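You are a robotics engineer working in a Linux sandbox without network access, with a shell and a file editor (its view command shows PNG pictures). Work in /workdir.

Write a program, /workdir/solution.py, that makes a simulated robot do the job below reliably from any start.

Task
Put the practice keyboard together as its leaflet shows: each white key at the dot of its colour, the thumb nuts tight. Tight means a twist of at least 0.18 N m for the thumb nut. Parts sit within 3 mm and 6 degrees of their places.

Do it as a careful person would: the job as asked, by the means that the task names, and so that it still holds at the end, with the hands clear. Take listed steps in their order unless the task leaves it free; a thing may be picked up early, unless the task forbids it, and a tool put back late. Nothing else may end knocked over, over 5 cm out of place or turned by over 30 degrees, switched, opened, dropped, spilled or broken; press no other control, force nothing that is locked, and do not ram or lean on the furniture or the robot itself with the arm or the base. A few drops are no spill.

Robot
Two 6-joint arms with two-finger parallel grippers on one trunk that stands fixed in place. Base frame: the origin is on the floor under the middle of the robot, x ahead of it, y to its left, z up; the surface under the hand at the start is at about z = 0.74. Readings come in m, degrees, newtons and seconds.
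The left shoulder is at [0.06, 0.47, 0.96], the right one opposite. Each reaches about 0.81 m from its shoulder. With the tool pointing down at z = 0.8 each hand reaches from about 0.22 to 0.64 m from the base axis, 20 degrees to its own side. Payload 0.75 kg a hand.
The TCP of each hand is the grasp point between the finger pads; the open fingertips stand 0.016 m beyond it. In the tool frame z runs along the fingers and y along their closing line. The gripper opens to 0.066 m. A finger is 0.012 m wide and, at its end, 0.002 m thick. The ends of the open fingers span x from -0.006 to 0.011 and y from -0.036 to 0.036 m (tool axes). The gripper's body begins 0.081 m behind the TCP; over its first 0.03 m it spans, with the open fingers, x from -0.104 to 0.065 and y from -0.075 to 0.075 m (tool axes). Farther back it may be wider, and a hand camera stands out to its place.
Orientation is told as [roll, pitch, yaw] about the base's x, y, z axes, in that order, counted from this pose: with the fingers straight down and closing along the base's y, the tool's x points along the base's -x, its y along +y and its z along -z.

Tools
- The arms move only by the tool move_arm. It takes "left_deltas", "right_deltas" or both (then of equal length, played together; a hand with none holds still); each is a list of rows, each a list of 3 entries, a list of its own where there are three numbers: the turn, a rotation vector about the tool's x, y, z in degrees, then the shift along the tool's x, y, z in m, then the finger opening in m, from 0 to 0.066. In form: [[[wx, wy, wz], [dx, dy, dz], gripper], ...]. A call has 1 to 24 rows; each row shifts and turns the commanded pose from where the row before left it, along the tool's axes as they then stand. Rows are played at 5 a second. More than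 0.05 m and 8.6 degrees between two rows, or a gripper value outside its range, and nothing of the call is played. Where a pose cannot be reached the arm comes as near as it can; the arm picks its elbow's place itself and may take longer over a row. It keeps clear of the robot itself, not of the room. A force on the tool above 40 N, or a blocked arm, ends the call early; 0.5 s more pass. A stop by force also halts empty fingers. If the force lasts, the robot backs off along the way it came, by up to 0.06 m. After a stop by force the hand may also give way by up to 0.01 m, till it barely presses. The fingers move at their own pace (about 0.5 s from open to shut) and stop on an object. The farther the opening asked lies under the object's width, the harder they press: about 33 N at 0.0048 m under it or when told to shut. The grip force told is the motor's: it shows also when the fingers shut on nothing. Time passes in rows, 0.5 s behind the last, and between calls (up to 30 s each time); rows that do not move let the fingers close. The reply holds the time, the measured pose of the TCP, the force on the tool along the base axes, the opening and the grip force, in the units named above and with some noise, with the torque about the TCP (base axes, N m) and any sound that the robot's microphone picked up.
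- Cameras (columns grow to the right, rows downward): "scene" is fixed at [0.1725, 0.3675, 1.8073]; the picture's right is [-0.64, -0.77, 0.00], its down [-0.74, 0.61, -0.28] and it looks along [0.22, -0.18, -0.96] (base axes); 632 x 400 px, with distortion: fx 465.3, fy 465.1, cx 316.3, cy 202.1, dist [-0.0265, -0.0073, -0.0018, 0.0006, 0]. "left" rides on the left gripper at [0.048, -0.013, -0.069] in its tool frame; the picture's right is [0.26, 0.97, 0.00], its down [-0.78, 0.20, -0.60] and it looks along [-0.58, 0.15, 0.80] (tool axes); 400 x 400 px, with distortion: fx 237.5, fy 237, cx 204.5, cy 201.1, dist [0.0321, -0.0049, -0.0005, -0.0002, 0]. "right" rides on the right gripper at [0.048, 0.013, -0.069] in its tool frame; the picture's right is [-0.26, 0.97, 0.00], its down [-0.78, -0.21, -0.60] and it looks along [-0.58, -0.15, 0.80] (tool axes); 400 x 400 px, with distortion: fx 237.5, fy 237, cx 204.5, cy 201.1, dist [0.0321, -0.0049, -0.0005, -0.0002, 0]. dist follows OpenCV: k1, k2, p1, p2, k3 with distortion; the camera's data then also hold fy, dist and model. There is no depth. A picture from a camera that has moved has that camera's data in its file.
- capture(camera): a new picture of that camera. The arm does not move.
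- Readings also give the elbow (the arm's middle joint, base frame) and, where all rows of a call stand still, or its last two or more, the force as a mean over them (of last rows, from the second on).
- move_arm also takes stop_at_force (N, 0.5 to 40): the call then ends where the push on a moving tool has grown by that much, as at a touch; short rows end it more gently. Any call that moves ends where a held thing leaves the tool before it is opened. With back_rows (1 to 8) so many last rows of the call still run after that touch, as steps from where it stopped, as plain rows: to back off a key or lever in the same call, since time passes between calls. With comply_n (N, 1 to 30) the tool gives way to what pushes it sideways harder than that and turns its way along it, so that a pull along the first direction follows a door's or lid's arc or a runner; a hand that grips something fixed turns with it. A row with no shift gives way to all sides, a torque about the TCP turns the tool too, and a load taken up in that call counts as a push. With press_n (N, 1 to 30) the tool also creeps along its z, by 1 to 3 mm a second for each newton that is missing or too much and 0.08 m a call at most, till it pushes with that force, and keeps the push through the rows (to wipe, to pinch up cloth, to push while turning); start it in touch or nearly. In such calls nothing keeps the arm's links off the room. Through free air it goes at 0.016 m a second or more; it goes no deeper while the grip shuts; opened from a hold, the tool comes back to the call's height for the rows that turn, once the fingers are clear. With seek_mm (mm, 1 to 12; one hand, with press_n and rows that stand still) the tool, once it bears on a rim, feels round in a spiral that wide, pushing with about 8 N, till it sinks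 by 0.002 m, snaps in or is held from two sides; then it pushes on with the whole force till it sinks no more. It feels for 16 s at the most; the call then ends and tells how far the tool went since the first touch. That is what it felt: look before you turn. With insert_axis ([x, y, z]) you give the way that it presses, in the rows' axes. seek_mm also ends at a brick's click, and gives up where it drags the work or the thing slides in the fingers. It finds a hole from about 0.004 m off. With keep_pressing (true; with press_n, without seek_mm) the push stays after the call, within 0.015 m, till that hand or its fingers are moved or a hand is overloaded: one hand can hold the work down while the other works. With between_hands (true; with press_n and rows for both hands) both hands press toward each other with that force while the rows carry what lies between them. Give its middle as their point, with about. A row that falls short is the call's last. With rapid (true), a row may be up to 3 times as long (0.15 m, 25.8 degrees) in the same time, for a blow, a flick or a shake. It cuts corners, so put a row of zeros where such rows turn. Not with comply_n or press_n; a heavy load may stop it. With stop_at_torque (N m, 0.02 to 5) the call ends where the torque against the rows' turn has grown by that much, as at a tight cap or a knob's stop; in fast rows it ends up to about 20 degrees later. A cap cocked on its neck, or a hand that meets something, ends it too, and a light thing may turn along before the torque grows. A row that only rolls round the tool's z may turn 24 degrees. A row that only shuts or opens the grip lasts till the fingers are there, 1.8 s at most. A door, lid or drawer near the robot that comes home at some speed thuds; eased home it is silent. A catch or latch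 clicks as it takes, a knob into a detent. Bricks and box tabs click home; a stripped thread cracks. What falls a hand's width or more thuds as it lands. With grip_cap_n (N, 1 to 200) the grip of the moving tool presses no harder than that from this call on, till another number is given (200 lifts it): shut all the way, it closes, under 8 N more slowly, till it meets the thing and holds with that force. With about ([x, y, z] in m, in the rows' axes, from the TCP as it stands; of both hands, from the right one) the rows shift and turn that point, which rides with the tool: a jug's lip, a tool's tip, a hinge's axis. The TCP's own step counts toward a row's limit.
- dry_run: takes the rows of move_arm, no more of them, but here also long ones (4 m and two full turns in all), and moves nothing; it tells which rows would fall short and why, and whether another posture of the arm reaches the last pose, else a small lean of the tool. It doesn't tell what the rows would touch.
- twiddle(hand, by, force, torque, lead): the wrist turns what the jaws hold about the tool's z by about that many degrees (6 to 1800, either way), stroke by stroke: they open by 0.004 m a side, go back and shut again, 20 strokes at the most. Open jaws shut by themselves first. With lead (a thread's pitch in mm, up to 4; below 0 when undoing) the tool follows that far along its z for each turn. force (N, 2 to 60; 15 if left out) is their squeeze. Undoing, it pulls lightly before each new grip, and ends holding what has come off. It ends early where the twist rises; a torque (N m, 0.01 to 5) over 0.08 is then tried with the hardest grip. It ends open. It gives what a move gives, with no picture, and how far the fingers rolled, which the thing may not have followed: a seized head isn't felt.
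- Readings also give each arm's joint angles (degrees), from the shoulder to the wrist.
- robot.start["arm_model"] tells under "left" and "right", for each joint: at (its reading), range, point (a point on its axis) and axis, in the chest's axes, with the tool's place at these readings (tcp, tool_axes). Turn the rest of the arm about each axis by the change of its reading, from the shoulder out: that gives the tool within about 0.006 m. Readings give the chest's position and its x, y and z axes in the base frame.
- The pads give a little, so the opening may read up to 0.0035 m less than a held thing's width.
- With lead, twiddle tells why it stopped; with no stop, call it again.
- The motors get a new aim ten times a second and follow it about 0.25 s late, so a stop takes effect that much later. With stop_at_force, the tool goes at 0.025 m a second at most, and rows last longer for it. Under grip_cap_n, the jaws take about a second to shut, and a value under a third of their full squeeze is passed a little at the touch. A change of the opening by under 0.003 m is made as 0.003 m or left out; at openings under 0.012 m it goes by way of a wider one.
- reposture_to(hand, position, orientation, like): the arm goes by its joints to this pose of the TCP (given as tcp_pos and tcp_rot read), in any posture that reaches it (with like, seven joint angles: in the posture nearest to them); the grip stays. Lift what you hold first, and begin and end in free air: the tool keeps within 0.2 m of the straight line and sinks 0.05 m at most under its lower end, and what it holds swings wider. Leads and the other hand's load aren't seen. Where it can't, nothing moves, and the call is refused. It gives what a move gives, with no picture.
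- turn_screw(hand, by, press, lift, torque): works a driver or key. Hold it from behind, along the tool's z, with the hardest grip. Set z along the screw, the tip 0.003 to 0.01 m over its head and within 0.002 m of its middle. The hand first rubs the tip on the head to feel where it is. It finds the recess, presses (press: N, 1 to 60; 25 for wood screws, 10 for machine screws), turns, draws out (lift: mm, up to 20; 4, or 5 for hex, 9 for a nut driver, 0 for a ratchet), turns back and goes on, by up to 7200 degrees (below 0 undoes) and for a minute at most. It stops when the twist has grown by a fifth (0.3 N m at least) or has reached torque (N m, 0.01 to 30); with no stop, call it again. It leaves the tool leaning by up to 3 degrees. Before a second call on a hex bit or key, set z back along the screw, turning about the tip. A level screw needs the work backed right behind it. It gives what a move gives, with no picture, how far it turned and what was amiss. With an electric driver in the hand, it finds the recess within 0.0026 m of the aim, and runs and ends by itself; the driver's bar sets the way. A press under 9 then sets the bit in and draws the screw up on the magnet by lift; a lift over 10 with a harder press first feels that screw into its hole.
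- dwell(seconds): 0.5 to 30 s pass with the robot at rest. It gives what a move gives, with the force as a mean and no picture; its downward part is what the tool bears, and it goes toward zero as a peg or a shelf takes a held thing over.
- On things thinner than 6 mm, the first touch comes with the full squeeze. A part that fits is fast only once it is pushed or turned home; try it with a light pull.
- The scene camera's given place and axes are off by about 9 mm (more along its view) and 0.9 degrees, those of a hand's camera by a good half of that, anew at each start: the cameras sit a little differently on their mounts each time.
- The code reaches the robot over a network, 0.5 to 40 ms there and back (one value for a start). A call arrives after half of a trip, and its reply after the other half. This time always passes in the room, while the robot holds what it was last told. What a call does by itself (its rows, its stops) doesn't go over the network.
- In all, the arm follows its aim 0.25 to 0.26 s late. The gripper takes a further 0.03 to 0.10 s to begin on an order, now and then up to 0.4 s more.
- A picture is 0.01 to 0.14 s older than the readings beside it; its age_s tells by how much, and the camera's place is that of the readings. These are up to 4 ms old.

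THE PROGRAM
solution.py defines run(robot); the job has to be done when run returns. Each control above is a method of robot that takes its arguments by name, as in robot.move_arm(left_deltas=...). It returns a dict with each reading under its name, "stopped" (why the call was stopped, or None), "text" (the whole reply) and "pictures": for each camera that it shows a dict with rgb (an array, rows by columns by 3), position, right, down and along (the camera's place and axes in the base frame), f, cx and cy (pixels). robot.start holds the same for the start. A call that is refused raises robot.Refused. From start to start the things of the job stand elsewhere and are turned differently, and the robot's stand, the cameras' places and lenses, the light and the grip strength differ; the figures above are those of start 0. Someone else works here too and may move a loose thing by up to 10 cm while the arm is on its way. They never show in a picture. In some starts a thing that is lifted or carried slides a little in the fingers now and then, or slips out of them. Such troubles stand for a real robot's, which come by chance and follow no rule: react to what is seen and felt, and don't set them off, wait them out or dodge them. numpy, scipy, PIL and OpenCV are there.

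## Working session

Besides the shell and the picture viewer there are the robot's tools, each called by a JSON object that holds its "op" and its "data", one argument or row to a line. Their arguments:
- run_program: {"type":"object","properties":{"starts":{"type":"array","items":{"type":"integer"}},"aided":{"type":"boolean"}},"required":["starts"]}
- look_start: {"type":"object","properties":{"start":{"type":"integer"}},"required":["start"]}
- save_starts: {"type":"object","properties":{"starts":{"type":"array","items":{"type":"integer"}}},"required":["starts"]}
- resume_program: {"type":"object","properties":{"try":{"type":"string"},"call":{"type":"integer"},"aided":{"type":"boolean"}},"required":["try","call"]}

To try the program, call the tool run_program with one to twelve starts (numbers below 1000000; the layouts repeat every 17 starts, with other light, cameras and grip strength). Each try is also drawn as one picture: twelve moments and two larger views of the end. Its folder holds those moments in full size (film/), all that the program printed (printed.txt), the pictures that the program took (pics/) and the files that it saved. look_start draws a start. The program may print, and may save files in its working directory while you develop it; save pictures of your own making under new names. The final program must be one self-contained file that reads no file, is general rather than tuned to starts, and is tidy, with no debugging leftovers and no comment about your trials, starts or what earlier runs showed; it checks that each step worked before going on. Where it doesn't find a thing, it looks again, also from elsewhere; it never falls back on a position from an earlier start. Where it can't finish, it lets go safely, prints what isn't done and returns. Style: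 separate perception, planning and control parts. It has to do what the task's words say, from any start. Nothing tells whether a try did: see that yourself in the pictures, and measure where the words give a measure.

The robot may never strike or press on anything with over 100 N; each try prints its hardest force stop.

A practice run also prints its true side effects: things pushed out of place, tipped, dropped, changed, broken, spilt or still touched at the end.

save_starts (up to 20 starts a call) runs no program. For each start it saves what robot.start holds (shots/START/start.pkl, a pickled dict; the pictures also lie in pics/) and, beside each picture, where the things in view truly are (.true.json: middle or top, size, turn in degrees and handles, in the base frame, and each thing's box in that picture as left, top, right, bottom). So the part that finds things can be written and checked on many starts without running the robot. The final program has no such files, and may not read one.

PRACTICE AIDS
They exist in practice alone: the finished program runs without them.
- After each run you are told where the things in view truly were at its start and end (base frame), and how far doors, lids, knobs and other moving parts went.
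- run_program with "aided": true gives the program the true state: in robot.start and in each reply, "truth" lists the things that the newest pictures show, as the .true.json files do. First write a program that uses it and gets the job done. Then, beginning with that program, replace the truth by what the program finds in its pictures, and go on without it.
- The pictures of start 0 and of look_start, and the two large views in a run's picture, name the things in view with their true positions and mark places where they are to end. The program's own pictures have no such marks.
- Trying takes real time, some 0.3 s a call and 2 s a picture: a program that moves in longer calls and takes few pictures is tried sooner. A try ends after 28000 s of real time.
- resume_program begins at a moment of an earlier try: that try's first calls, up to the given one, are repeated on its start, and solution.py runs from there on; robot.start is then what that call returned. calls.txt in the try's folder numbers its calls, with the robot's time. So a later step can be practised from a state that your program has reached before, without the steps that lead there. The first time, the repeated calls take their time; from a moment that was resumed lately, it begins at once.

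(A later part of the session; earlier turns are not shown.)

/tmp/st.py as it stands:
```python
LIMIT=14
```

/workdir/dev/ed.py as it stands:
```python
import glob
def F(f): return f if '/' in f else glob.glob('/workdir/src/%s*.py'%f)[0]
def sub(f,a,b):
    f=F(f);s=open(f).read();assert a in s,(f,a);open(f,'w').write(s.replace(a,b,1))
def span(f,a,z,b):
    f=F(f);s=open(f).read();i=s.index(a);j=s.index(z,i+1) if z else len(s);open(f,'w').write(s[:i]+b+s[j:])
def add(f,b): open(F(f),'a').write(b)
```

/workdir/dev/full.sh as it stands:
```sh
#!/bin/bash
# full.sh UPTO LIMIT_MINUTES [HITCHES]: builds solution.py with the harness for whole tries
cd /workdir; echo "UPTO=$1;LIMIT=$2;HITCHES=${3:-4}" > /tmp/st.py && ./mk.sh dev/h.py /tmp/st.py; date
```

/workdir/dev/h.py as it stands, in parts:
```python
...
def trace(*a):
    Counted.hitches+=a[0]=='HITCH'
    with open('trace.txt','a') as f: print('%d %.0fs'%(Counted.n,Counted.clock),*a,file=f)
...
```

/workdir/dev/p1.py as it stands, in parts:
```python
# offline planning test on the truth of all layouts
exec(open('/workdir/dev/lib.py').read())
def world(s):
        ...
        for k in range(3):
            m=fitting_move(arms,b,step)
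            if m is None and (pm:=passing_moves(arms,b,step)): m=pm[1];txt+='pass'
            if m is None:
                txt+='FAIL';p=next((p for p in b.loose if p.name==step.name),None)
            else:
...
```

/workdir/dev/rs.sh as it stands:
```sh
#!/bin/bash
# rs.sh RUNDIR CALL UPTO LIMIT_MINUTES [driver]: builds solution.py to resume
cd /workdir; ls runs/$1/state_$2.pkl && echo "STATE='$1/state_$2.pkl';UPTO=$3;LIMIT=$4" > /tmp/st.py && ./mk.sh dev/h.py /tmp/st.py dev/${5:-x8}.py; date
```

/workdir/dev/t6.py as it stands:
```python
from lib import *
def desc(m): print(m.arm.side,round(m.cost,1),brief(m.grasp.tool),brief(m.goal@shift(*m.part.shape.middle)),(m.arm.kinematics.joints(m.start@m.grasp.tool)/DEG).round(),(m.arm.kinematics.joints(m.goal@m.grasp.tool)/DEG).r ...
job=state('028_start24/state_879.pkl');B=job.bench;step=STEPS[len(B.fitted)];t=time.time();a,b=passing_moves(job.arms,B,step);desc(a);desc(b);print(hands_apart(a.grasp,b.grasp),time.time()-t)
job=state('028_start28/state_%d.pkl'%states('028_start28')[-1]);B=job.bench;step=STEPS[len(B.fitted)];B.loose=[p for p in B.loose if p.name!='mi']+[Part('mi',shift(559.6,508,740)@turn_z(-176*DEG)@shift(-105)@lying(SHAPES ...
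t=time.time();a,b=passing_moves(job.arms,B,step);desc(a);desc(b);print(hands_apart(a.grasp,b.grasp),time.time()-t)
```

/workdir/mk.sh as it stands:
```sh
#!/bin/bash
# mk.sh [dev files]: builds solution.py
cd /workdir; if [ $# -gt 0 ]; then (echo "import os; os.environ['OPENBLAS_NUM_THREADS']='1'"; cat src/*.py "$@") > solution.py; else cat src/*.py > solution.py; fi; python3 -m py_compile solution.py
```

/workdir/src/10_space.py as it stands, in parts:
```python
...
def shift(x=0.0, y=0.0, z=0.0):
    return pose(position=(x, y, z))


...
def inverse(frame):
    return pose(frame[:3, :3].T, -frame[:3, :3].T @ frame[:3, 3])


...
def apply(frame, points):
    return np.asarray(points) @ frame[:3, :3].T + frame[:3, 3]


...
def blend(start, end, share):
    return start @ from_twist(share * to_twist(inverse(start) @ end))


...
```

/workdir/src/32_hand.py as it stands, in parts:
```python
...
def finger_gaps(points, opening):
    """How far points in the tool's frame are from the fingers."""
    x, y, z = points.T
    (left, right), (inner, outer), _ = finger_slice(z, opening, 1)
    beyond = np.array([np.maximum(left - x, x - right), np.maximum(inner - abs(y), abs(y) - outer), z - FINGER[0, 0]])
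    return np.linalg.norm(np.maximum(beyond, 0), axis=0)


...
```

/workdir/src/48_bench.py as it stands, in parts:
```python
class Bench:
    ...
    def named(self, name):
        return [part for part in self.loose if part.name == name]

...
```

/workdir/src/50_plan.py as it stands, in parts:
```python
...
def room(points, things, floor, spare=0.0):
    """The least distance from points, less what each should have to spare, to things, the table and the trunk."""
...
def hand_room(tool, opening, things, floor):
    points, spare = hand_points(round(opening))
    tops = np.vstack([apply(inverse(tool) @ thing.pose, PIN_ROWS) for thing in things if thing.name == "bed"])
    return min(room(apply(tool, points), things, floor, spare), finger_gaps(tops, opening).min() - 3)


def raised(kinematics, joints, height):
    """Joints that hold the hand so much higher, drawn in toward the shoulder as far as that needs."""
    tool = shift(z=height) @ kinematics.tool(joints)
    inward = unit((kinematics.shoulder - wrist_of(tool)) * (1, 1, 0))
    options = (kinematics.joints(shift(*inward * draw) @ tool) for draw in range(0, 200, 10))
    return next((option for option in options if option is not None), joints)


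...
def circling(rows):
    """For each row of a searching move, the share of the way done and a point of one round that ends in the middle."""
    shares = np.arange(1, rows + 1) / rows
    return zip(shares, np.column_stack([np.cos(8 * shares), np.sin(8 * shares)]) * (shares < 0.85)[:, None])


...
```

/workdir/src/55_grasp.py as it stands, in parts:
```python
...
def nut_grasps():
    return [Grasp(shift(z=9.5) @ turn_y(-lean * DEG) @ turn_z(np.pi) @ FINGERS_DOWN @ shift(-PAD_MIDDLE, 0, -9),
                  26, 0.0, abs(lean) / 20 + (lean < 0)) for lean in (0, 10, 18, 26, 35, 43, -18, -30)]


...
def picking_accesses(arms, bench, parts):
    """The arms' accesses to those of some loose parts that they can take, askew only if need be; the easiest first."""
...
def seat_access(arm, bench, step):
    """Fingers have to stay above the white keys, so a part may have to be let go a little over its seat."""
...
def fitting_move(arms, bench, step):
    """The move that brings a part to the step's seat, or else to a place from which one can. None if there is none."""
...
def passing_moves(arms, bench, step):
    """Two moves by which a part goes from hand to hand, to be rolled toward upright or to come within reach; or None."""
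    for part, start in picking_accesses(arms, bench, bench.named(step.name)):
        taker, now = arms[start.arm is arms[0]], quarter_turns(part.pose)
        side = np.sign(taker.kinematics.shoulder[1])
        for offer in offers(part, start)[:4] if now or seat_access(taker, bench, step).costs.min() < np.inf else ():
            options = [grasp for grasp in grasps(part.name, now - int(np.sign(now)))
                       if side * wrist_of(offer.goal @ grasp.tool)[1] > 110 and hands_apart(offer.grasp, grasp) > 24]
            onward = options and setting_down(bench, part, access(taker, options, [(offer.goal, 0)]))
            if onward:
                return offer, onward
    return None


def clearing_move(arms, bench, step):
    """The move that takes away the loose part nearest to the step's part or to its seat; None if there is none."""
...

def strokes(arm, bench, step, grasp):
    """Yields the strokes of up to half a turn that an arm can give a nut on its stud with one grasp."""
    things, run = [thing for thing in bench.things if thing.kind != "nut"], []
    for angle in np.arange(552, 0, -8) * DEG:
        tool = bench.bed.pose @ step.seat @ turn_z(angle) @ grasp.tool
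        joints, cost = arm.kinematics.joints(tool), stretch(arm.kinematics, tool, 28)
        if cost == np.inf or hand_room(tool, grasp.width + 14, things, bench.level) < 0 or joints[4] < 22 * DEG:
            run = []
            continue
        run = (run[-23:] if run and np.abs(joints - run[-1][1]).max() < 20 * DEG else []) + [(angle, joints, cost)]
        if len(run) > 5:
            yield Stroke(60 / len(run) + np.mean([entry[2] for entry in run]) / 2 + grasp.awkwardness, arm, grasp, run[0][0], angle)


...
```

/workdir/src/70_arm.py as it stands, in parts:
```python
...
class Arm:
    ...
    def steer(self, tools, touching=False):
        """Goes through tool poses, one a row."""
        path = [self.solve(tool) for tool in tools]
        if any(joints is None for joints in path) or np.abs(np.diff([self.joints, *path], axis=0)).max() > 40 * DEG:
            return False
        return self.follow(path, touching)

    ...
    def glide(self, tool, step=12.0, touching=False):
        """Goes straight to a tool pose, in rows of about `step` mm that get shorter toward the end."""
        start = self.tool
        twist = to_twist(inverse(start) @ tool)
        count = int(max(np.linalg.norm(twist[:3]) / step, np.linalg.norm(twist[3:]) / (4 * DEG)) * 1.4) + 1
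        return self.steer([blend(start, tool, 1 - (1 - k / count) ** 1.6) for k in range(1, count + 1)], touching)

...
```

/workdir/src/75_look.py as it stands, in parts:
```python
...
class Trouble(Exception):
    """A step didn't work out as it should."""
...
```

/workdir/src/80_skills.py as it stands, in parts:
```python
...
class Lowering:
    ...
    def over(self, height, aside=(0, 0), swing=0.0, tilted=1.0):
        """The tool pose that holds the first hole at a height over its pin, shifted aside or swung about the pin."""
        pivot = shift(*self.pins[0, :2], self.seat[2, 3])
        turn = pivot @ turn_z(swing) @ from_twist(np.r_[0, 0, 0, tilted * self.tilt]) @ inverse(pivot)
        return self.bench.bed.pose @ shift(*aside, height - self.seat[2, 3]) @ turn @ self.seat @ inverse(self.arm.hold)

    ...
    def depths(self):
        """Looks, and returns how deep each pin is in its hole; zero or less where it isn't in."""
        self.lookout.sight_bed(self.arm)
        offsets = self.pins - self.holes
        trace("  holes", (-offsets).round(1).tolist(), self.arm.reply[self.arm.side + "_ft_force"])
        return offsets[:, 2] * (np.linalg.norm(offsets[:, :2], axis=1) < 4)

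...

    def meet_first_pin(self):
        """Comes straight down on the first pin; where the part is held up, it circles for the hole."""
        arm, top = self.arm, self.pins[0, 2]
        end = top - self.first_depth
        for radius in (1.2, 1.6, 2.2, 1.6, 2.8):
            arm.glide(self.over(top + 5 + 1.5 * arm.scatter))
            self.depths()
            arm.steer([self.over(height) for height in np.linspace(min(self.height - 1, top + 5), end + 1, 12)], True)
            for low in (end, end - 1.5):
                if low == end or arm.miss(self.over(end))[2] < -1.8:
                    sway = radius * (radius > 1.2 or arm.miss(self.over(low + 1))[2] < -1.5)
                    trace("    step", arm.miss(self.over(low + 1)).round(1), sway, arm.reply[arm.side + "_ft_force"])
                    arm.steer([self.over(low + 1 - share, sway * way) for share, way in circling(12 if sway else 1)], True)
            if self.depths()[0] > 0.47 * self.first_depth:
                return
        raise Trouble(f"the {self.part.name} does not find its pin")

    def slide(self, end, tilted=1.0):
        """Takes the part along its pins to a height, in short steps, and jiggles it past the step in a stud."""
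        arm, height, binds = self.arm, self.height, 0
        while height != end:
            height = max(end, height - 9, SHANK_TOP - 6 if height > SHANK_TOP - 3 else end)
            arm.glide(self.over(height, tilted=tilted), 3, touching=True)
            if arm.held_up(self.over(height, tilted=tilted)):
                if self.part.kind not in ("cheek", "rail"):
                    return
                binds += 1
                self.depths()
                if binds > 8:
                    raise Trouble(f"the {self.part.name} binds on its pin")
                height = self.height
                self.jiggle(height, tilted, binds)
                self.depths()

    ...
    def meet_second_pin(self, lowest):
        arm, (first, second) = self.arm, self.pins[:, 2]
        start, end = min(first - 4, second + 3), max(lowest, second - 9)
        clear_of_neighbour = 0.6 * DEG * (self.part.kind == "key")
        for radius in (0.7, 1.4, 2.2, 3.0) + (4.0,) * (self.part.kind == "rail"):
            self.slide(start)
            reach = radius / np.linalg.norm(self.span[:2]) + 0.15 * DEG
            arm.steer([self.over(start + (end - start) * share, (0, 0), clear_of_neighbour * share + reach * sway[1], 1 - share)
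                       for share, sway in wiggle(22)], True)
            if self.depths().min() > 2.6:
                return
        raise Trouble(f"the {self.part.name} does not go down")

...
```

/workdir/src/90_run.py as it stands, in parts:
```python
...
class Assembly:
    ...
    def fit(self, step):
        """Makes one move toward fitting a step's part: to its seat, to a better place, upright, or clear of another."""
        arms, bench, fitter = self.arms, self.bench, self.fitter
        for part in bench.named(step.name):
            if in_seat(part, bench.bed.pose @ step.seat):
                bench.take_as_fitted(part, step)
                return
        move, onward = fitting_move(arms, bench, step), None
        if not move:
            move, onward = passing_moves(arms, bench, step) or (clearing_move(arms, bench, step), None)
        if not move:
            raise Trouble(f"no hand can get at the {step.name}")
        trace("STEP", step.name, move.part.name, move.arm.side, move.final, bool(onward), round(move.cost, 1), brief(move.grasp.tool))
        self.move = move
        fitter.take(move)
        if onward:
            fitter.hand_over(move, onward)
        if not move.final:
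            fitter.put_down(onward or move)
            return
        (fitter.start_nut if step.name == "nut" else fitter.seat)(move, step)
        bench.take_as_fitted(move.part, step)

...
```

```bash
cd /workdir && cat > /tmp/e9.py <<'E'
import sys;sys.path.insert(0,'/workdir/dev')
from ed import *
span('50','    tops = np.vstack(','\n\n\ndef raised','''    pin_rows = [apply(inverse(tool) @ thing.pose, PIN_ROWS) for thing in things if thing.name == "bed"]
    return min([room(apply(tool, points), things, floor, spare)] + [finger_gaps(row, opening).min() - 3 for row in pin_rows])''')
sub('55','43, -18, -30)','43, -18, -30, -42)')
sub('55','''    for part, start in picking_accesses(arms, bench, bench.named(step.name)):
        taker''','''    seat_cost = {arm: seat_access(arm, bench, step).costs.min() for arm in arms}
    for part, start in picking_accesses(arms, bench, bench.named(step.name)):
        taker''')
sub('55','if now or seat_access(taker, bench, step).costs.min() < np.inf else ()','if now or seat_cost[taker] < seat_cost[start.arm] else ()')
sub('55','''def strokes(''','''def next_moves(arms, bench, step):
    """What to do next for a step: one move and None, or two moves with a change of hands between them."""
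    move = fitting_move(arms, bench, step)
    passing = passing_moves(arms, bench, step) if not move or move.cost > 12 else None
    return passing or (move or clearing_move(arms, bench, step), None)


def strokes(''')
span('90','        move, onward = fitting_move(','        if not move:\n            raise','        move, onward = next_moves(arms, bench, step)\n')
span('dev/p1.py','            m=fitting_move','            if m is None:\n',"            m,o=next_moves(arms,b,step)\n            if o: m=o;txt+='pass'\n")
E
python3 /tmp/e9.py; cd dev; python3 t6.py & python3 p1.py 2 7 13; wait
```

```text
right -2.9 (58.9 0.0 38.4 | 180.0 -35.0 -0.0) (400.0 0.0 930.0 | 0.0 0.0 90.0) [  14.   25.  124. -103.   12.  -62.] [ 41.  24.  85.  34.  53. 117.]
left 4.4 (167.8 0.0 40.0 | 180.0 -15.0 180.0) (487.4 282.3 767.6 | 0.0 0.0 -0.6) [ -46.   29.   71.  -14.   69. -132.] [-19.  58.  48.  -8.  87. -17.]
40.511607302813765 1.1521062850952148
left -2.7 (112.0 11.5 9.0 | 90.0 0.0 0.0) (400.0 0.0 930.0 | 45.0 0.0 0.0) [ 5. 44. 81. -1. 55.  2.] [-42.  29.  83. -49.  45. 168.]
right 1.1 (61.9 0.0 24.9 | 180.0 35.0 180.0) (267.3 -41.6 757.5 | 0.0 0.0 90.0) [ 62.  17. 109. -86.  13. 160.] [  52.   28.  122.   88.   20. -117.]
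37.579391803142386 0.9066193103790283
2 do=L re=L mi=L fa=L so=LL la=LL si=LR sh=RL sh=RL sh=RL sh=RL sh=RL15/35r:3.7 ch=RL ch=RR130/35r:5.2 ra=L55/35f:3.9 nu=L4/43r:4.0>l-18/160 nu=R4/43r:3.5>r-30/48 18s
7 do=L re=L mi=L fa=L so=L la=LL si=L sh=RL36/24r:6.7 sh=RL36/24r:6.7 sh=R sh=R sh=R ch=passLL ch=R ra=L55/35f:3.0 nu=RL3/35r:4.0>l0/184 nu=R1/10r:1.4>r0/184 17s
13 do=L re=L mi=L136/12f:3.7 fa=L so=L la=LL si=LR sh=RL sh=RL sh=RL sh=R15/35r:4.4 sh=RL ch=RL ch=RR ra=L55/24f:2.6 nu=L3/35r:3.1>l0/184 nu=R3/35r:3.1>r-30/104 15s
```

```bash
cd /workdir && free -m | head -2; cat /sys/fs/cgroup/memory.max 2>/dev/null; df -h /workdir | tail -1; du -sh runs/028_start20 runs; cp -r src old/src_ctx7a; dev/full.sh 3 12 3
```

```text
               total        used        free      shared  buff/cache   available
Mem:            3984         332        3585          13         295        3652
/dev/vda        252G  3.2G   78G   4% /
143M	runs/028_start20
1.6G	runs
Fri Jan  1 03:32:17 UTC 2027
```

{"op": "run_program", "data": {
  "starts": [103,113]
}}

```text
start 103: the program ran to its end; ended at 148 s after 75 calls; force stops 0; side effects: octave do is still touched; picture: runs/030_start103/film.png
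truly, at the start (base frame, m): key bed middle [0.43, 0.1, 0.791], turned -90.0 degrees; do key middle [0.44, 0.427, 0.758], turned -90.0 degrees; re key middle [0.44, 0.298, 0.758], turned -90.0 degrees; mi key middle [0.48, 0.516, 0.758], turned 84.0 degrees; fa key middle [0.44, 0.255, 0.758], turned -90.0 degrees; sol key middle [0.44, 0.384, 0.758], turned -90.0 degrees; la key middle [0.44, 0.47, 0.758], turned -90.0 degrees; si key middle [0.44, 0.341, 0.758], turned -90.0 degrees; sharp key middle [0.515, -0.052, 0.763], turned -97.0 degrees; sharp key middle [0.453, -0.091, 0.763], turned -90.0 degrees; sharp key middle [0.489, -0.133, 0.763], turned 84.0 degrees; sharp key middle [0.453, -0.169, 0.763], turned -90.0 degrees; sharp key middle [0.453, -0.208, 0.763], turned -90.0 degrees; cheek block middle [0.44, -0.256, 0.767], turned -90.0 degrees; cheek block middle [0.311, -0.32, 0.767], turned -94.0 degrees; key stop rail middle [0.265, 0.239, 0.757], turned -94.0 degrees
truly, at the end (base frame, m): key bed middle [0.43, 0.1, 0.791], turned -90.0 degrees; do key middle [0.441, 0.172, 0.846], turned -90.0 degrees; re key middle [0.44, 0.298, 0.758], turned -90.0 degrees; mi key middle [0.48, 0.516, 0.758], turned 84.0 degrees; fa key middle [0.44, 0.255, 0.758], turned -90.0 degrees; sol key middle [0.44, 0.384, 0.758], turned -90.0 degrees; la key middle [0.44, 0.47, 0.758], turned -90.0 degrees; si key middle [0.44, 0.341, 0.758], turned -90.0 degrees; sharp key middle [0.515, -0.052, 0.763], turned -97.0 degrees; sharp key middle [0.453, -0.091, 0.763], turned -90.0 degrees; sharp key middle [0.489, -0.133, 0.763], turned 84.0 degrees; sharp key middle [0.453, -0.169, 0.763], turned -90.0 degrees; sharp key middle [0.453, -0.208, 0.763], turned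 -90.0 degrees; cheek block middle [0.44, -0.256, 0.767], turned -90.0 degrees; cheek block middle [0.311, -0.32, 0.767], turned -94.0 degrees; key stop rail middle [0.265, 0.239, 0.757], turned -94.0 degrees
 sight_bed
    trace_view(view, [bench.bed, part] + (stand_ins or bench.fitted), "bed %.2f %d all %.2f %d load %.2f %d %s" % (*support[bench.bed], *found, *support[part], (camera.moved / [1, 1, 1, DEG, DEG, DEG]).round(1)))
                                                                      ~~~~~~~~~~~~~~~~~~~~~~~~~~~~~~~~~~~~~~~~~~^~~~~~~~~~~~~~~~~~~~~~~~~~~~~~~~~~~~~~~~~~~~~~~~~~~~~~~~~~~~~~~~~~~~~~~~~~~~~~~~~~~~~~~~~~~~~~~~~~~
TypeError: not all arguments converted during string formatting

start 113: the program ran to its end; ended at 188 s after 92 calls; force stops 0; side effects: octave do is still touched; picture: runs/030_start113/film.png
truly, at the start (base frame, m): key bed middle [0.435, 0.044, 0.791], turned -90.0 degrees; do key middle [0.442, 0.371, 0.758], turned -90.0 degrees; re key middle [0.443, 0.242, 0.758], turned -90.0 degrees; mi key middle [0.559, 0.509, 0.751], turned -91.0 degrees; fa key middle [0.444, 0.199, 0.758], turned -90.0 degrees; sol key middle [0.443, 0.328, 0.758], turned -90.0 degrees; la key middle [0.442, 0.414, 0.758], turned -90.0 degrees; si key middle [0.443, 0.285, 0.758], turned -90.0 degrees; sharp key middle [0.459, -0.108, 0.763], turned -90.0 degrees; sharp key middle [0.459, -0.147, 0.763], turned -90.0 degrees; sharp key middle [0.459, -0.186, 0.763], turned -90.0 degrees; sharp key middle [0.46, -0.225, 0.763], turned -90.0 degrees; sharp key middle [0.46, -0.264, 0.763], turned -90.0 degrees; cheek block middle [0.311, -0.293, 0.767], turned 180.0 degrees; cheek block middle [0.536, -0.376, 0.767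], turned -95.0 degrees; key stop rail middle [0.268, 0.322, 0.757], turned -90.0 degrees
truly, at the end (base frame, m): key bed middle [0.435, 0.044, 0.791], turned -90.0 degrees; do key middle [0.444, 0.115, 0.848], turned -89.0 degrees; re key middle [0.443, 0.242, 0.758], turned -90.0 degrees; mi key middle [0.559, 0.509, 0.751], turned -91.0 degrees; fa key middle [0.444, 0.199, 0.758], turned -90.0 degrees; sol key middle [0.443, 0.328, 0.758], turned -90.0 degrees; la key middle [0.442, 0.414, 0.758], turned -90.0 degrees; si key middle [0.443, 0.285, 0.758], turned -90.0 degrees; sharp key middle [0.459, -0.108, 0.763], turned -90.0 degrees; sharp key middle [0.459, -0.147, 0.763], turned -90.0 degrees; sharp key middle [0.459, -0.186, 0.763], turned -90.0 degrees; sharp key middle [0.46, -0.225, 0.763], turned -90.0 degrees; sharp key middle [0.46, -0.264, 0.763], turned -90.0 degrees; cheek block middle [0.311, -0.293, 0.767], turned 180.0 degrees; cheek block middle [0.536, -0.376, 0.767], turned -95.0 degrees; key stop rail middle [0.268, 0.322, 0.757], turned -90.0 degrees
 sight_bed
    trace_view(view, [bench.bed, part] + (stand_ins or bench.fitted), "bed %.2f %d all %.2f %d load %.2f %d %s" % (*support[bench.bed], *found, *support[part], (camera.moved / [1, 1, 1, DEG, DEG, DEG]).round(1)))
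                                                                      ~~~~~~~~~~~~~~~~~~~~~~~~~~~~~~~~~~~~~~~~~~^~~~~~~~~~~~~~~~~~~~~~~~~~~~~~~~~~~~~~~~~~~~~~~~~~~~~~~~~~~~~~~~~~~~~~~~~~~~~~~~~~~~~~~~~~~~~~~~~~~
TypeError: not all arguments converted during string formatting
```

```bash
cd /workdir && python3 - <<'E'
import sys;sys.path.insert(0,'/workdir/dev')
from ed import *
sub('75','"bed %.2f %d all %.2f %d load %.2f %d %s" % (*support[bench.bed], *found, *support[part], ','"bed %.2f all %.2f %d load %.2f %s" % (support[bench.bed].share, *found[:2], support[part].rating, ')
E
grep -E "find key|STATE|calibrated|load|part" runs/030_start113/trace.txt | cut -c1-150 | tail -12; grep -c SURPRISE runs/030_start1*/moves.txt; dev/full.sh 3 12 3
```

```text
71 147s load do 0.92 (0.1 0.1 -0.1 | -0.1 0.0 0.1) 12.1
71 147s v2 load
82 169s find key 0.94 0.82 do (434.8 370.8 757.3 | -0.2 -0.0 0.8)
82 169s STATE fit do real 156 cpu 45 rss 197
84 178s v7 part do 0.75
88 183s load do 0.92 (0.3 0.0 -0.3 | 0.0 0.3 -0.3) 12.1
88 183s v8 load
90 185s load do 0.91 (-0.0 0.0 0.1 | 0.1 -0.0 0.0) 12.1
90 185s v9 load
92 188s load do 0.87 (0.0 0.0 -0.1 | -0.0 0.0 -0.1) 12.1
92 188s v10 load
    trace_view(view, [bench.bed, part] + (stand_ins or bench.fitted), "bed %.2f %d all %.2f %d load %.2f %d %s" % (*support[bench.bed], *found, *suppo
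runs/030_start103/moves.txt:0
runs/030_start113/moves.txt:0
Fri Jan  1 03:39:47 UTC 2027
```

{"op": "run_program", "data": {
  "starts": [113]
}}

```text
start 113: the program ran to its end; ended at 270 s after 146 calls; force stops 0; side effects: none; picture: runs/031_start113/film.png
truly, at the start (base frame, m): key bed middle [0.435, 0.044, 0.791], turned -90.0 degrees; do key middle [0.442, 0.371, 0.758], turned -90.0 degrees; re key middle [0.443, 0.242, 0.758], turned -90.0 degrees; mi key middle [0.559, 0.509, 0.751], turned -91.0 degrees; fa key middle [0.444, 0.199, 0.758], turned -90.0 degrees; sol key middle [0.443, 0.328, 0.758], turned -90.0 degrees; la key middle [0.442, 0.414, 0.758], turned -90.0 degrees; si key middle [0.443, 0.285, 0.758], turned -90.0 degrees; sharp key middle [0.459, -0.108, 0.763], turned -90.0 degrees; sharp key middle [0.459, -0.147, 0.763], turned -90.0 degrees; sharp key middle [0.459, -0.186, 0.763], turned -90.0 degrees; sharp key middle [0.46, -0.225, 0.763], turned -90.0 degrees; sharp key middle [0.46, -0.264, 0.763], turned -90.0 degrees; cheek block middle [0.311, -0.293, 0.767], turned 180.0 degrees; cheek block middle [0.536, -0.376, 0.767], turned -95.0 degrees; key stop rail middle [0.268, 0.322, 0.757], turned -90.0 degrees
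truly, at the end (base frame, m): key bed middle [0.435, 0.044, 0.791], turned -90.0 degrees; do key middle [0.445, 0.114, 0.785], turned -89.0 degrees; re key middle [0.445, 0.09, 0.785], turned -89.0 degrees; mi key middle [0.559, 0.509, 0.751], turned -91.0 degrees; fa key middle [0.444, 0.199, 0.758], turned -90.0 degrees; sol key middle [0.443, 0.328, 0.758], turned -90.0 degrees; la key middle [0.442, 0.414, 0.758], turned -90.0 degrees; si key middle [0.443, 0.285, 0.758], turned -90.0 degrees; sharp key middle [0.459, -0.108, 0.763], turned -90.0 degrees; sharp key middle [0.459, -0.147, 0.763], turned -90.0 degrees; sharp key middle [0.459, -0.186, 0.763], turned -90.0 degrees; sharp key middle [0.46, -0.225, 0.763], turned -90.0 degrees; sharp key middle [0.46, -0.264, 0.763], turned -90.0 degrees; cheek block middle [0.311, -0.293, 0.767], turned 180.0 degrees; cheek block middle [0.536, -0.376, 0.767], turned -95.0 degrees; key stop rail middle [0.268, 0.322, 0.757], turned -90.0 degrees
~~~~~^^^^^^^^^^^^^^^^^^^^^
  File "solution.py", line 1682, in follow
    if not self._send([self.joints + leads[0]] + list(path + leads)):
           ~~~~~~~~~~^^^^^^^^^^^^^^^^^^^^^^^^^^^^^^^^^^^^^^^^^^^^^^^
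  File "solution.py", line 1665, in _send
    moves = [[[0, 0, 0], [0, 0, 0]]] * (self.opening != self.last_opening or not commands)
            ~~~~~~~~~~~~~~~~~~~~~~~~~^~~~~~~~~~~~~~~~~~~~~~~~~~~~~~~~~~~~~~~~~~~~~~~~~~~~~
TypeError: can't multiply sequence by non-int of type 'numpy.bool'
```

```bash
cd /workdir && python3 - <<'E'
import sys;sys.path.insert(0,'/workdir/dev')
from ed import *
sub('70','moves = [[[0, 0, 0], [0, 0, 0]]] * (self.opening != self.last_opening or not commands)','moves = [] if commands and self.opening == self.last_opening else [[[0, 0, 0], [0, 0, 0]]]')
E
grep -vE " load|find |review" runs/031_start113/trace.txt | cut -c1-125 | sed -n 4,44p; ls runs/031_start113/state*
```

```text
65 110s STATE fit do real 116 cpu 39 rss 181
65 110s STEP do do left True False 1.0 (77.9 0.0 23.1 | 180.0 -12.0 -0.0)
67 144s v1 part do 0.75
70 148s gripped 12.1 [-1.8  0.3 -0.4] 29.5
77 156s   holes [[0.8, 0.9, 7.9], [0.8, 0.9, 13.6]] [0.4, -1.4, 2.9]
78 159s     step [-1.3 -0.1  0.2] 0.0 [0.8, -1.2, 3.6]
80 160s   holes [[-0.3, 0.2, -5.6], [-0.3, 0.2, 0.7]] [5.6, -5.5, -1.5]
83 166s   holes [[-0.1, 0.2, -14.8], [-0.1, 0.7, -8.7]] [-0.7, 1.1, 2.5]
85 169s release 0.5 [-0.4 -0.3 -0. ]
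92 177s seated [[0.66, 1.02]] 0.66 (0.1 0.7 0.8 | 3.4 -0.1 0.4)
92 177s v12 seated
92 177s STATE fit re real 176 cpu 40 rss 181
92 177s STEP re re left True False 1.0 (75.2 0.0 22.5 | 180.0 -24.0 -0.0)
94 180s v14 part re 0.77
97 184s gripped 12.1 [0.  0.5 0.8] 29.2
99 187s   ! move_arm stopped in row 7 (left hand): the held thing left the tool; the commanded pose is now the measured one s
99 187s HITCH fit the re has slipped
103 196s v16 check_bed True (433.7 40.7 748.4 | 0.0 0.0 0.1)
103 196s astray? do 0.81 0.2
109 205s v17 check_place []
109 205s STATE fit re real 204 cpu 47 rss 187
109 205s STEP re re left True False 1.0 (72.9 0.0 21.4 | 180.0 -35.0 -0.0)
111 213s v20 part re 0.76
115 219s gripped 12.0 [-0.4 -0.2  0.5] 28.8
122 226s   holes [[0.3, -1.0, 7.0], [0.3, -0.9, 12.9]] [0.4, 0.2, 1.2]
123 229s     step [-1.4  1.7 -3. ] 1.2 [-2.1, 1.6, 6.1]
124 232s     step [-1.7  2.3 -4.5] 1.2 [0.5, -2.1, 1.4]
126 235s   holes [[2.4, -3.5, -0.8], [2.4, -3.3, 6.7]] [0.1, 0.9, 1.5]
128 236s   holes [[0.5, -0.9, 6.8], [0.5, -1.3, 13.3]] [5.1, -8.7, -4.9]
129 240s     step [-1.3  1.  -1.7] 1.6 [-0.2, -0.9, 3.2]
131 243s   holes [[0.7, -0.3, -6.2], [0.7, -0.1, -0.5]] [-0.9, 0.3, -2.0]
134 250s   holes [[1.6, -0.4, -10.5], [1.5, -0.1, -3.5]] [-5.8, 4.8, 7.0]
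136 253s release 0.5 [-0.3  0.5  0.4]
143 262s seated [[0.7, 0.79]] 0.7 (0.4 -0.2 0.7 | 0.8 -0.1 0.4)
143 262s v35 seated
143 262s STATE fit mi real 290 cpu 50 rss 187
143 262s STEP mi mi left False True -2.7 (112.0 11.5 9.0 | 90.0 0.0 0.0)
146 270s v37 part mi 0.65
146 270s CRASH Traceback (most recent call last):
  File "solution.py", line 2525, in run
    else: _run(robot)
runs/031_start113/state_109.pkl
runs/031_start113/state_143.pkl
runs/031_start113/state_65.pkl
runs/031_start113/state_92.pkl
```

```bash
cd /workdir && awk '$1>=73 && $1<=135' runs/031_start113/moves.txt | awk '$1<86 || $1>117' | tr -s ' ' | sed 's/\[ /[/g; s/ True//' | cut -d']' -f1-5 | cut -c1-190
```

```text
74 l 12 q [-47. 31. 85. 9. 58. 129.] dq [0. 0.41 0.36 0.09 -0.76 -0.16] err [0.04 0.11 0.47 -0.07 0.23 0.14] miss [2.3 -2.8 3.5] [-6.4, 6.9, 1.7
76 l 4 q [-47. 33. 86. 10. 54. 128.] dq [-0. 0.28 0.12 0.04 -0.51 -0.1 ] err [0.01 0.12 -0.41 0.18 0.59 0.07] miss [-0.7 -0.4 -0.8] [0.4, -1.4, 2.9
78 l 12 T q [-47. 34. 87. 10. 52. 127.] dq [0. 0.08 0.03 0.02 -0.11 -0.03] err [0.16 0.12 -0.18 -0.11 -0.02 -0.1 ] miss [-1.3 -0.2 0.2] [0.8, -1.2, 3.6
79 l 1 T q [-48. 34. 87. 11. 51. 127.] dq [-0.16 -0.02 0.21 0.13 -0.12 0.06] err [-0.08 -0.01 0.33 0.32 -0.33 -0.06] miss [0.5 -0.6 1.3] [5.6, -5.5, -1.5
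81 l 1 T q [-47. 34. 87. 10. 51. 128.] dq [0.11 -0.17 -0.09 -0.36 0.13 0.32] err [0.05 0.12 -0.02 -0.26 0.06 0.36] miss [0.5 -0.2 1.1] [-1.5, 1.6, -5.4
82 l 22 T q [-48. 35. 87. 11. 50. 126.] dq [-0. 0.06 0.01 0.02 -0.06 -0.05] err [-0.02 -0.13 0.18 0.11 -0.13 0.08] miss [0.2 -0.2 -0.4] [-0.7, 1.1, 2.5
84 l 5 T q [-47. 36. 88. 11. 49. 127.] dq [0.01 0.07 0.02 0.01 -0.1 0.02] err [-0.03 -0.1 0.3 0.04 -0.03 0. ] miss [1.1 -1. 0.5] [-2.2, 1.7, 2.4
85 l 2 T q [-47. 37. 88. 11. 48. 126.] dq [0.01 0.16 -0.07 0.02 -0.14 -0.04] err [-0.04 -0.01 0.05 0.33 -0.05 -0.66] miss [-0.3 -0.3 0. ] [-3.3, 4.1, 2.1
119 l 9 q [-57. 30. 94. 42. 46. 95.] dq [0. 0.53 0.24 0.51 -0.56 -0.73] err [0.21 -0.09 0.12 -0.17 0.02 -0.02] miss [-0.7 -1.8 0.1] [-1.4, 1.9, 2.2
121 l 4 q [-58. 33. 94. 46. 43. 90.] dq [-0.06 0.42 0.01 0.35 -0.24 -0.47] err [-0.03 -0.02 -0. 0.31 -0.13 -0.41] miss [-0.5 0.7 -0.6] [0.4, 0.2, 1.2
123 l 12 T q [-58. 34. 95. 47. 42. 88.] dq [0. 0.1 0.01 0.09 -0.07 -0.13] err [0.03 -0.16 -0.31 -0.03 0.03 -0.2 ] miss [-1.4 1.7 -3. ] [-2.1, 1.6, 6.1
124 l 12 T q [-58. 34. 95. 48. 42. 88.] dq [0. 0.01 0. 0.01 -0.01 -0.01] err [-0.02 -0.22 -0.32 0.22 0.02 0.02] miss [-1.6 2.2 -3.9] [0.5, -2.1, 1.4
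125 l 12 T q [-58. 34. 95. 48. 42. 87.] dq [0. 0.01 0. 0.01 -0.01 -0.01] err [0.04 -0.43 -0.07 0.56 -0.38 -0.29] miss [-2.1 2.4 -4.9] [0.1, 0.9, 1.5
127 l 2 q [-57. 33. 95. 46. 42. 91.] dq [0.11 -0.47 0.02 -1.01 0.34 1.2 ] err [-0.02 -0.04 0.04 0.25 -0.25 -0.05] miss [-0.3 0.8 -0.4] [5.1, -8.7, -4.9
129 l 12 T q [-57. 34. 95. 46. 42. 90.] dq [0. 0.1 0.01 0.09 -0.08 -0.12] err [0.02 -0.04 -0.19 0.21 0. -0.13] miss [-1.2 1. -1.6] [-0.2, -0.9, 3.2
130 l 12 T q [-57. 34. 95. 46. 42. 90.] dq [0. 0.01 0. 0.01 -0.01 -0.01] err [0.08 0.24 -0.19 -0.02 -0.08 -0.12] miss [-0.8 0.3 1.2] [-0.9, 0.3, -2.0
132 l 1 T q [-58. 34. 95. 46. 42. 89.] dq [-0.19 -0.35 0.42 0.7 0.03 -0.56] err [-0.06 0.3 -0.31 -0.22 0.08 -0.21] miss [0.2 1.1 1.4] [6.4, -7.6, -5.0
133 l 22 T q [-58. 35. 95. 48. 42. 87.] dq [-0. 0.07 -0.01 0.05 -0.02 -0.09] err [0.05 -0.32 -0.2 0.06 0.25 0.09] miss [-1.6 0.6 -4. ] [-5.8, 4.8, 7.0
135 l 4 T q [-57. 36. 95. 48. 41. 87.] dq [0.03 0.08 0.03 -0.03 -0.13 0. ] err [-0.15 0.28 -0.27 -0.05 0.42 0.05] miss [0.6 0.3 1.2] [-0.8, 1.3, 1.4
```

```bash
cd /workdir && python3 - <<'E'
import sys;sys.path.insert(0,'/workdir/dev')
from ed import *
span('80','    def meet_first_pin(','    def slide(','''    def feel_for_hole(self, height, radii):
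        """Circles the part on the pin that holds it up. A soft arm gives way sideways as it presses, which is made up for."""
        aside = np.zeros(2)
        for radius in radii:
            miss = self.arm.miss(self.over(height))
            trace("    step", miss.round(1), radius, self.arm.reply[self.arm.side + "_ft_force"])
            if miss[2] > -0.4 * self.first_depth:
                return
            aside = np.clip(aside + 0.8 * miss[:2], -4, 4)
            self.arm.steer([shift(*aside) @ self.over(height, radius * way) for _, way in circling(11)], True)

    def meet_first_pin(self):
        arm, top = self.arm, self.pins[0, 2]
        for radius in (1.0, 1.4, 1.9, 1.4, 2.4):
            arm.glide(self.over(top + 5 + 1.5 * arm.scatter))
            self.depths()
            way_there = [blend(arm.tool, self.over(top + 1), share) for share in np.linspace(0.25, 1, 6)]
            arm.steer(way_there + [self.over(top - depth) for depth in np.arange(self.first_depth + 1)], True)
            self.feel_for_hole(top - self.first_depth, (radius, radius + 0.7))
            if self.depths()[0] > 0.47 * self.first_depth:
                return
        raise Trouble(f"the {self.part.name} does not find its pin")

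''')
sub('80','''            self.slide(start)
''','''            if abs(self.height - start) > 2.5:
                self.slide(start)
''')
sub('80','start, end = min(first - 4, second + 3)','start, end = min(first - self.first_depth + 0.5, second + 3)')
E
dev/rs.sh 031_start113 143 4 15
```

```text
runs/031_start113/state_143.pkl
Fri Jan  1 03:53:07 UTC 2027
```

{"op": "resume_program", "data": {
  "try": "031_start113",
  "call": 143
}}

```text
start 113: the program ran to its end; ended at 530 s after 147 calls; force stops 0; side effects: none; picture: runs/032_start113/film.png
truly, at the start (base frame, m): key bed middle [0.435, 0.044, 0.791], turned -90.0 degrees; do key middle [0.442, 0.371, 0.758], turned -90.0 degrees; re key middle [0.443, 0.242, 0.758], turned -90.0 degrees; mi key middle [0.559, 0.509, 0.751], turned -91.0 degrees; fa key middle [0.444, 0.199, 0.758], turned -90.0 degrees; sol key middle [0.443, 0.328, 0.758], turned -90.0 degrees; la key middle [0.442, 0.414, 0.758], turned -90.0 degrees; si key middle [0.443, 0.285, 0.758], turned -90.0 degrees; sharp key middle [0.459, -0.108, 0.763], turned -90.0 degrees; sharp key middle [0.459, -0.147, 0.763], turned -90.0 degrees; sharp key middle [0.459, -0.186, 0.763], turned -90.0 degrees; sharp key middle [0.46, -0.225, 0.763], turned -90.0 degrees; sharp key middle [0.46, -0.264, 0.763], turned -90.0 degrees; cheek block middle [0.311, -0.293, 0.767], turned 180.0 degrees; cheek block middle [0.536, -0.376, 0.767], turned -95.0 degrees; key stop rail middle [0.268, 0.322, 0.757], turned -90.0 degrees
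truly, at the end (base frame, m): key bed middle [0.435, 0.044, 0.791], turned -90.0 degrees; do key middle [0.445, 0.114, 0.785], turned -89.0 degrees; re key middle [0.445, 0.09, 0.785], turned -89.0 degrees; mi key middle [0.446, 0.067, 0.785], turned -89.0 degrees; fa key middle [0.445, 0.044, 0.785], turned -89.0 degrees; sol key middle [0.443, 0.328, 0.758], turned -90.0 degrees; la key middle [0.442, 0.414, 0.758], turned -90.0 degrees; si key middle [0.443, 0.285, 0.758], turned -90.0 degrees; sharp key middle [0.459, -0.108, 0.763], turned -90.0 degrees; sharp key middle [0.459, -0.147, 0.763], turned -90.0 degrees; sharp key middle [0.459, -0.186, 0.763], turned -90.0 degrees; sharp key middle [0.46, -0.225, 0.763], turned -90.0 degrees; sharp key middle [0.46, -0.264, 0.763], turned -90.0 degrees; cheek block middle [0.311, -0.293, 0.767], turned 180.0 degrees; cheek block middle [0.536, -0.376, 0.767], turned -95.0 degrees; key stop rail middle [0.268, 0.322, 0.757], turned -90.0 degrees
dev stop at sol
```

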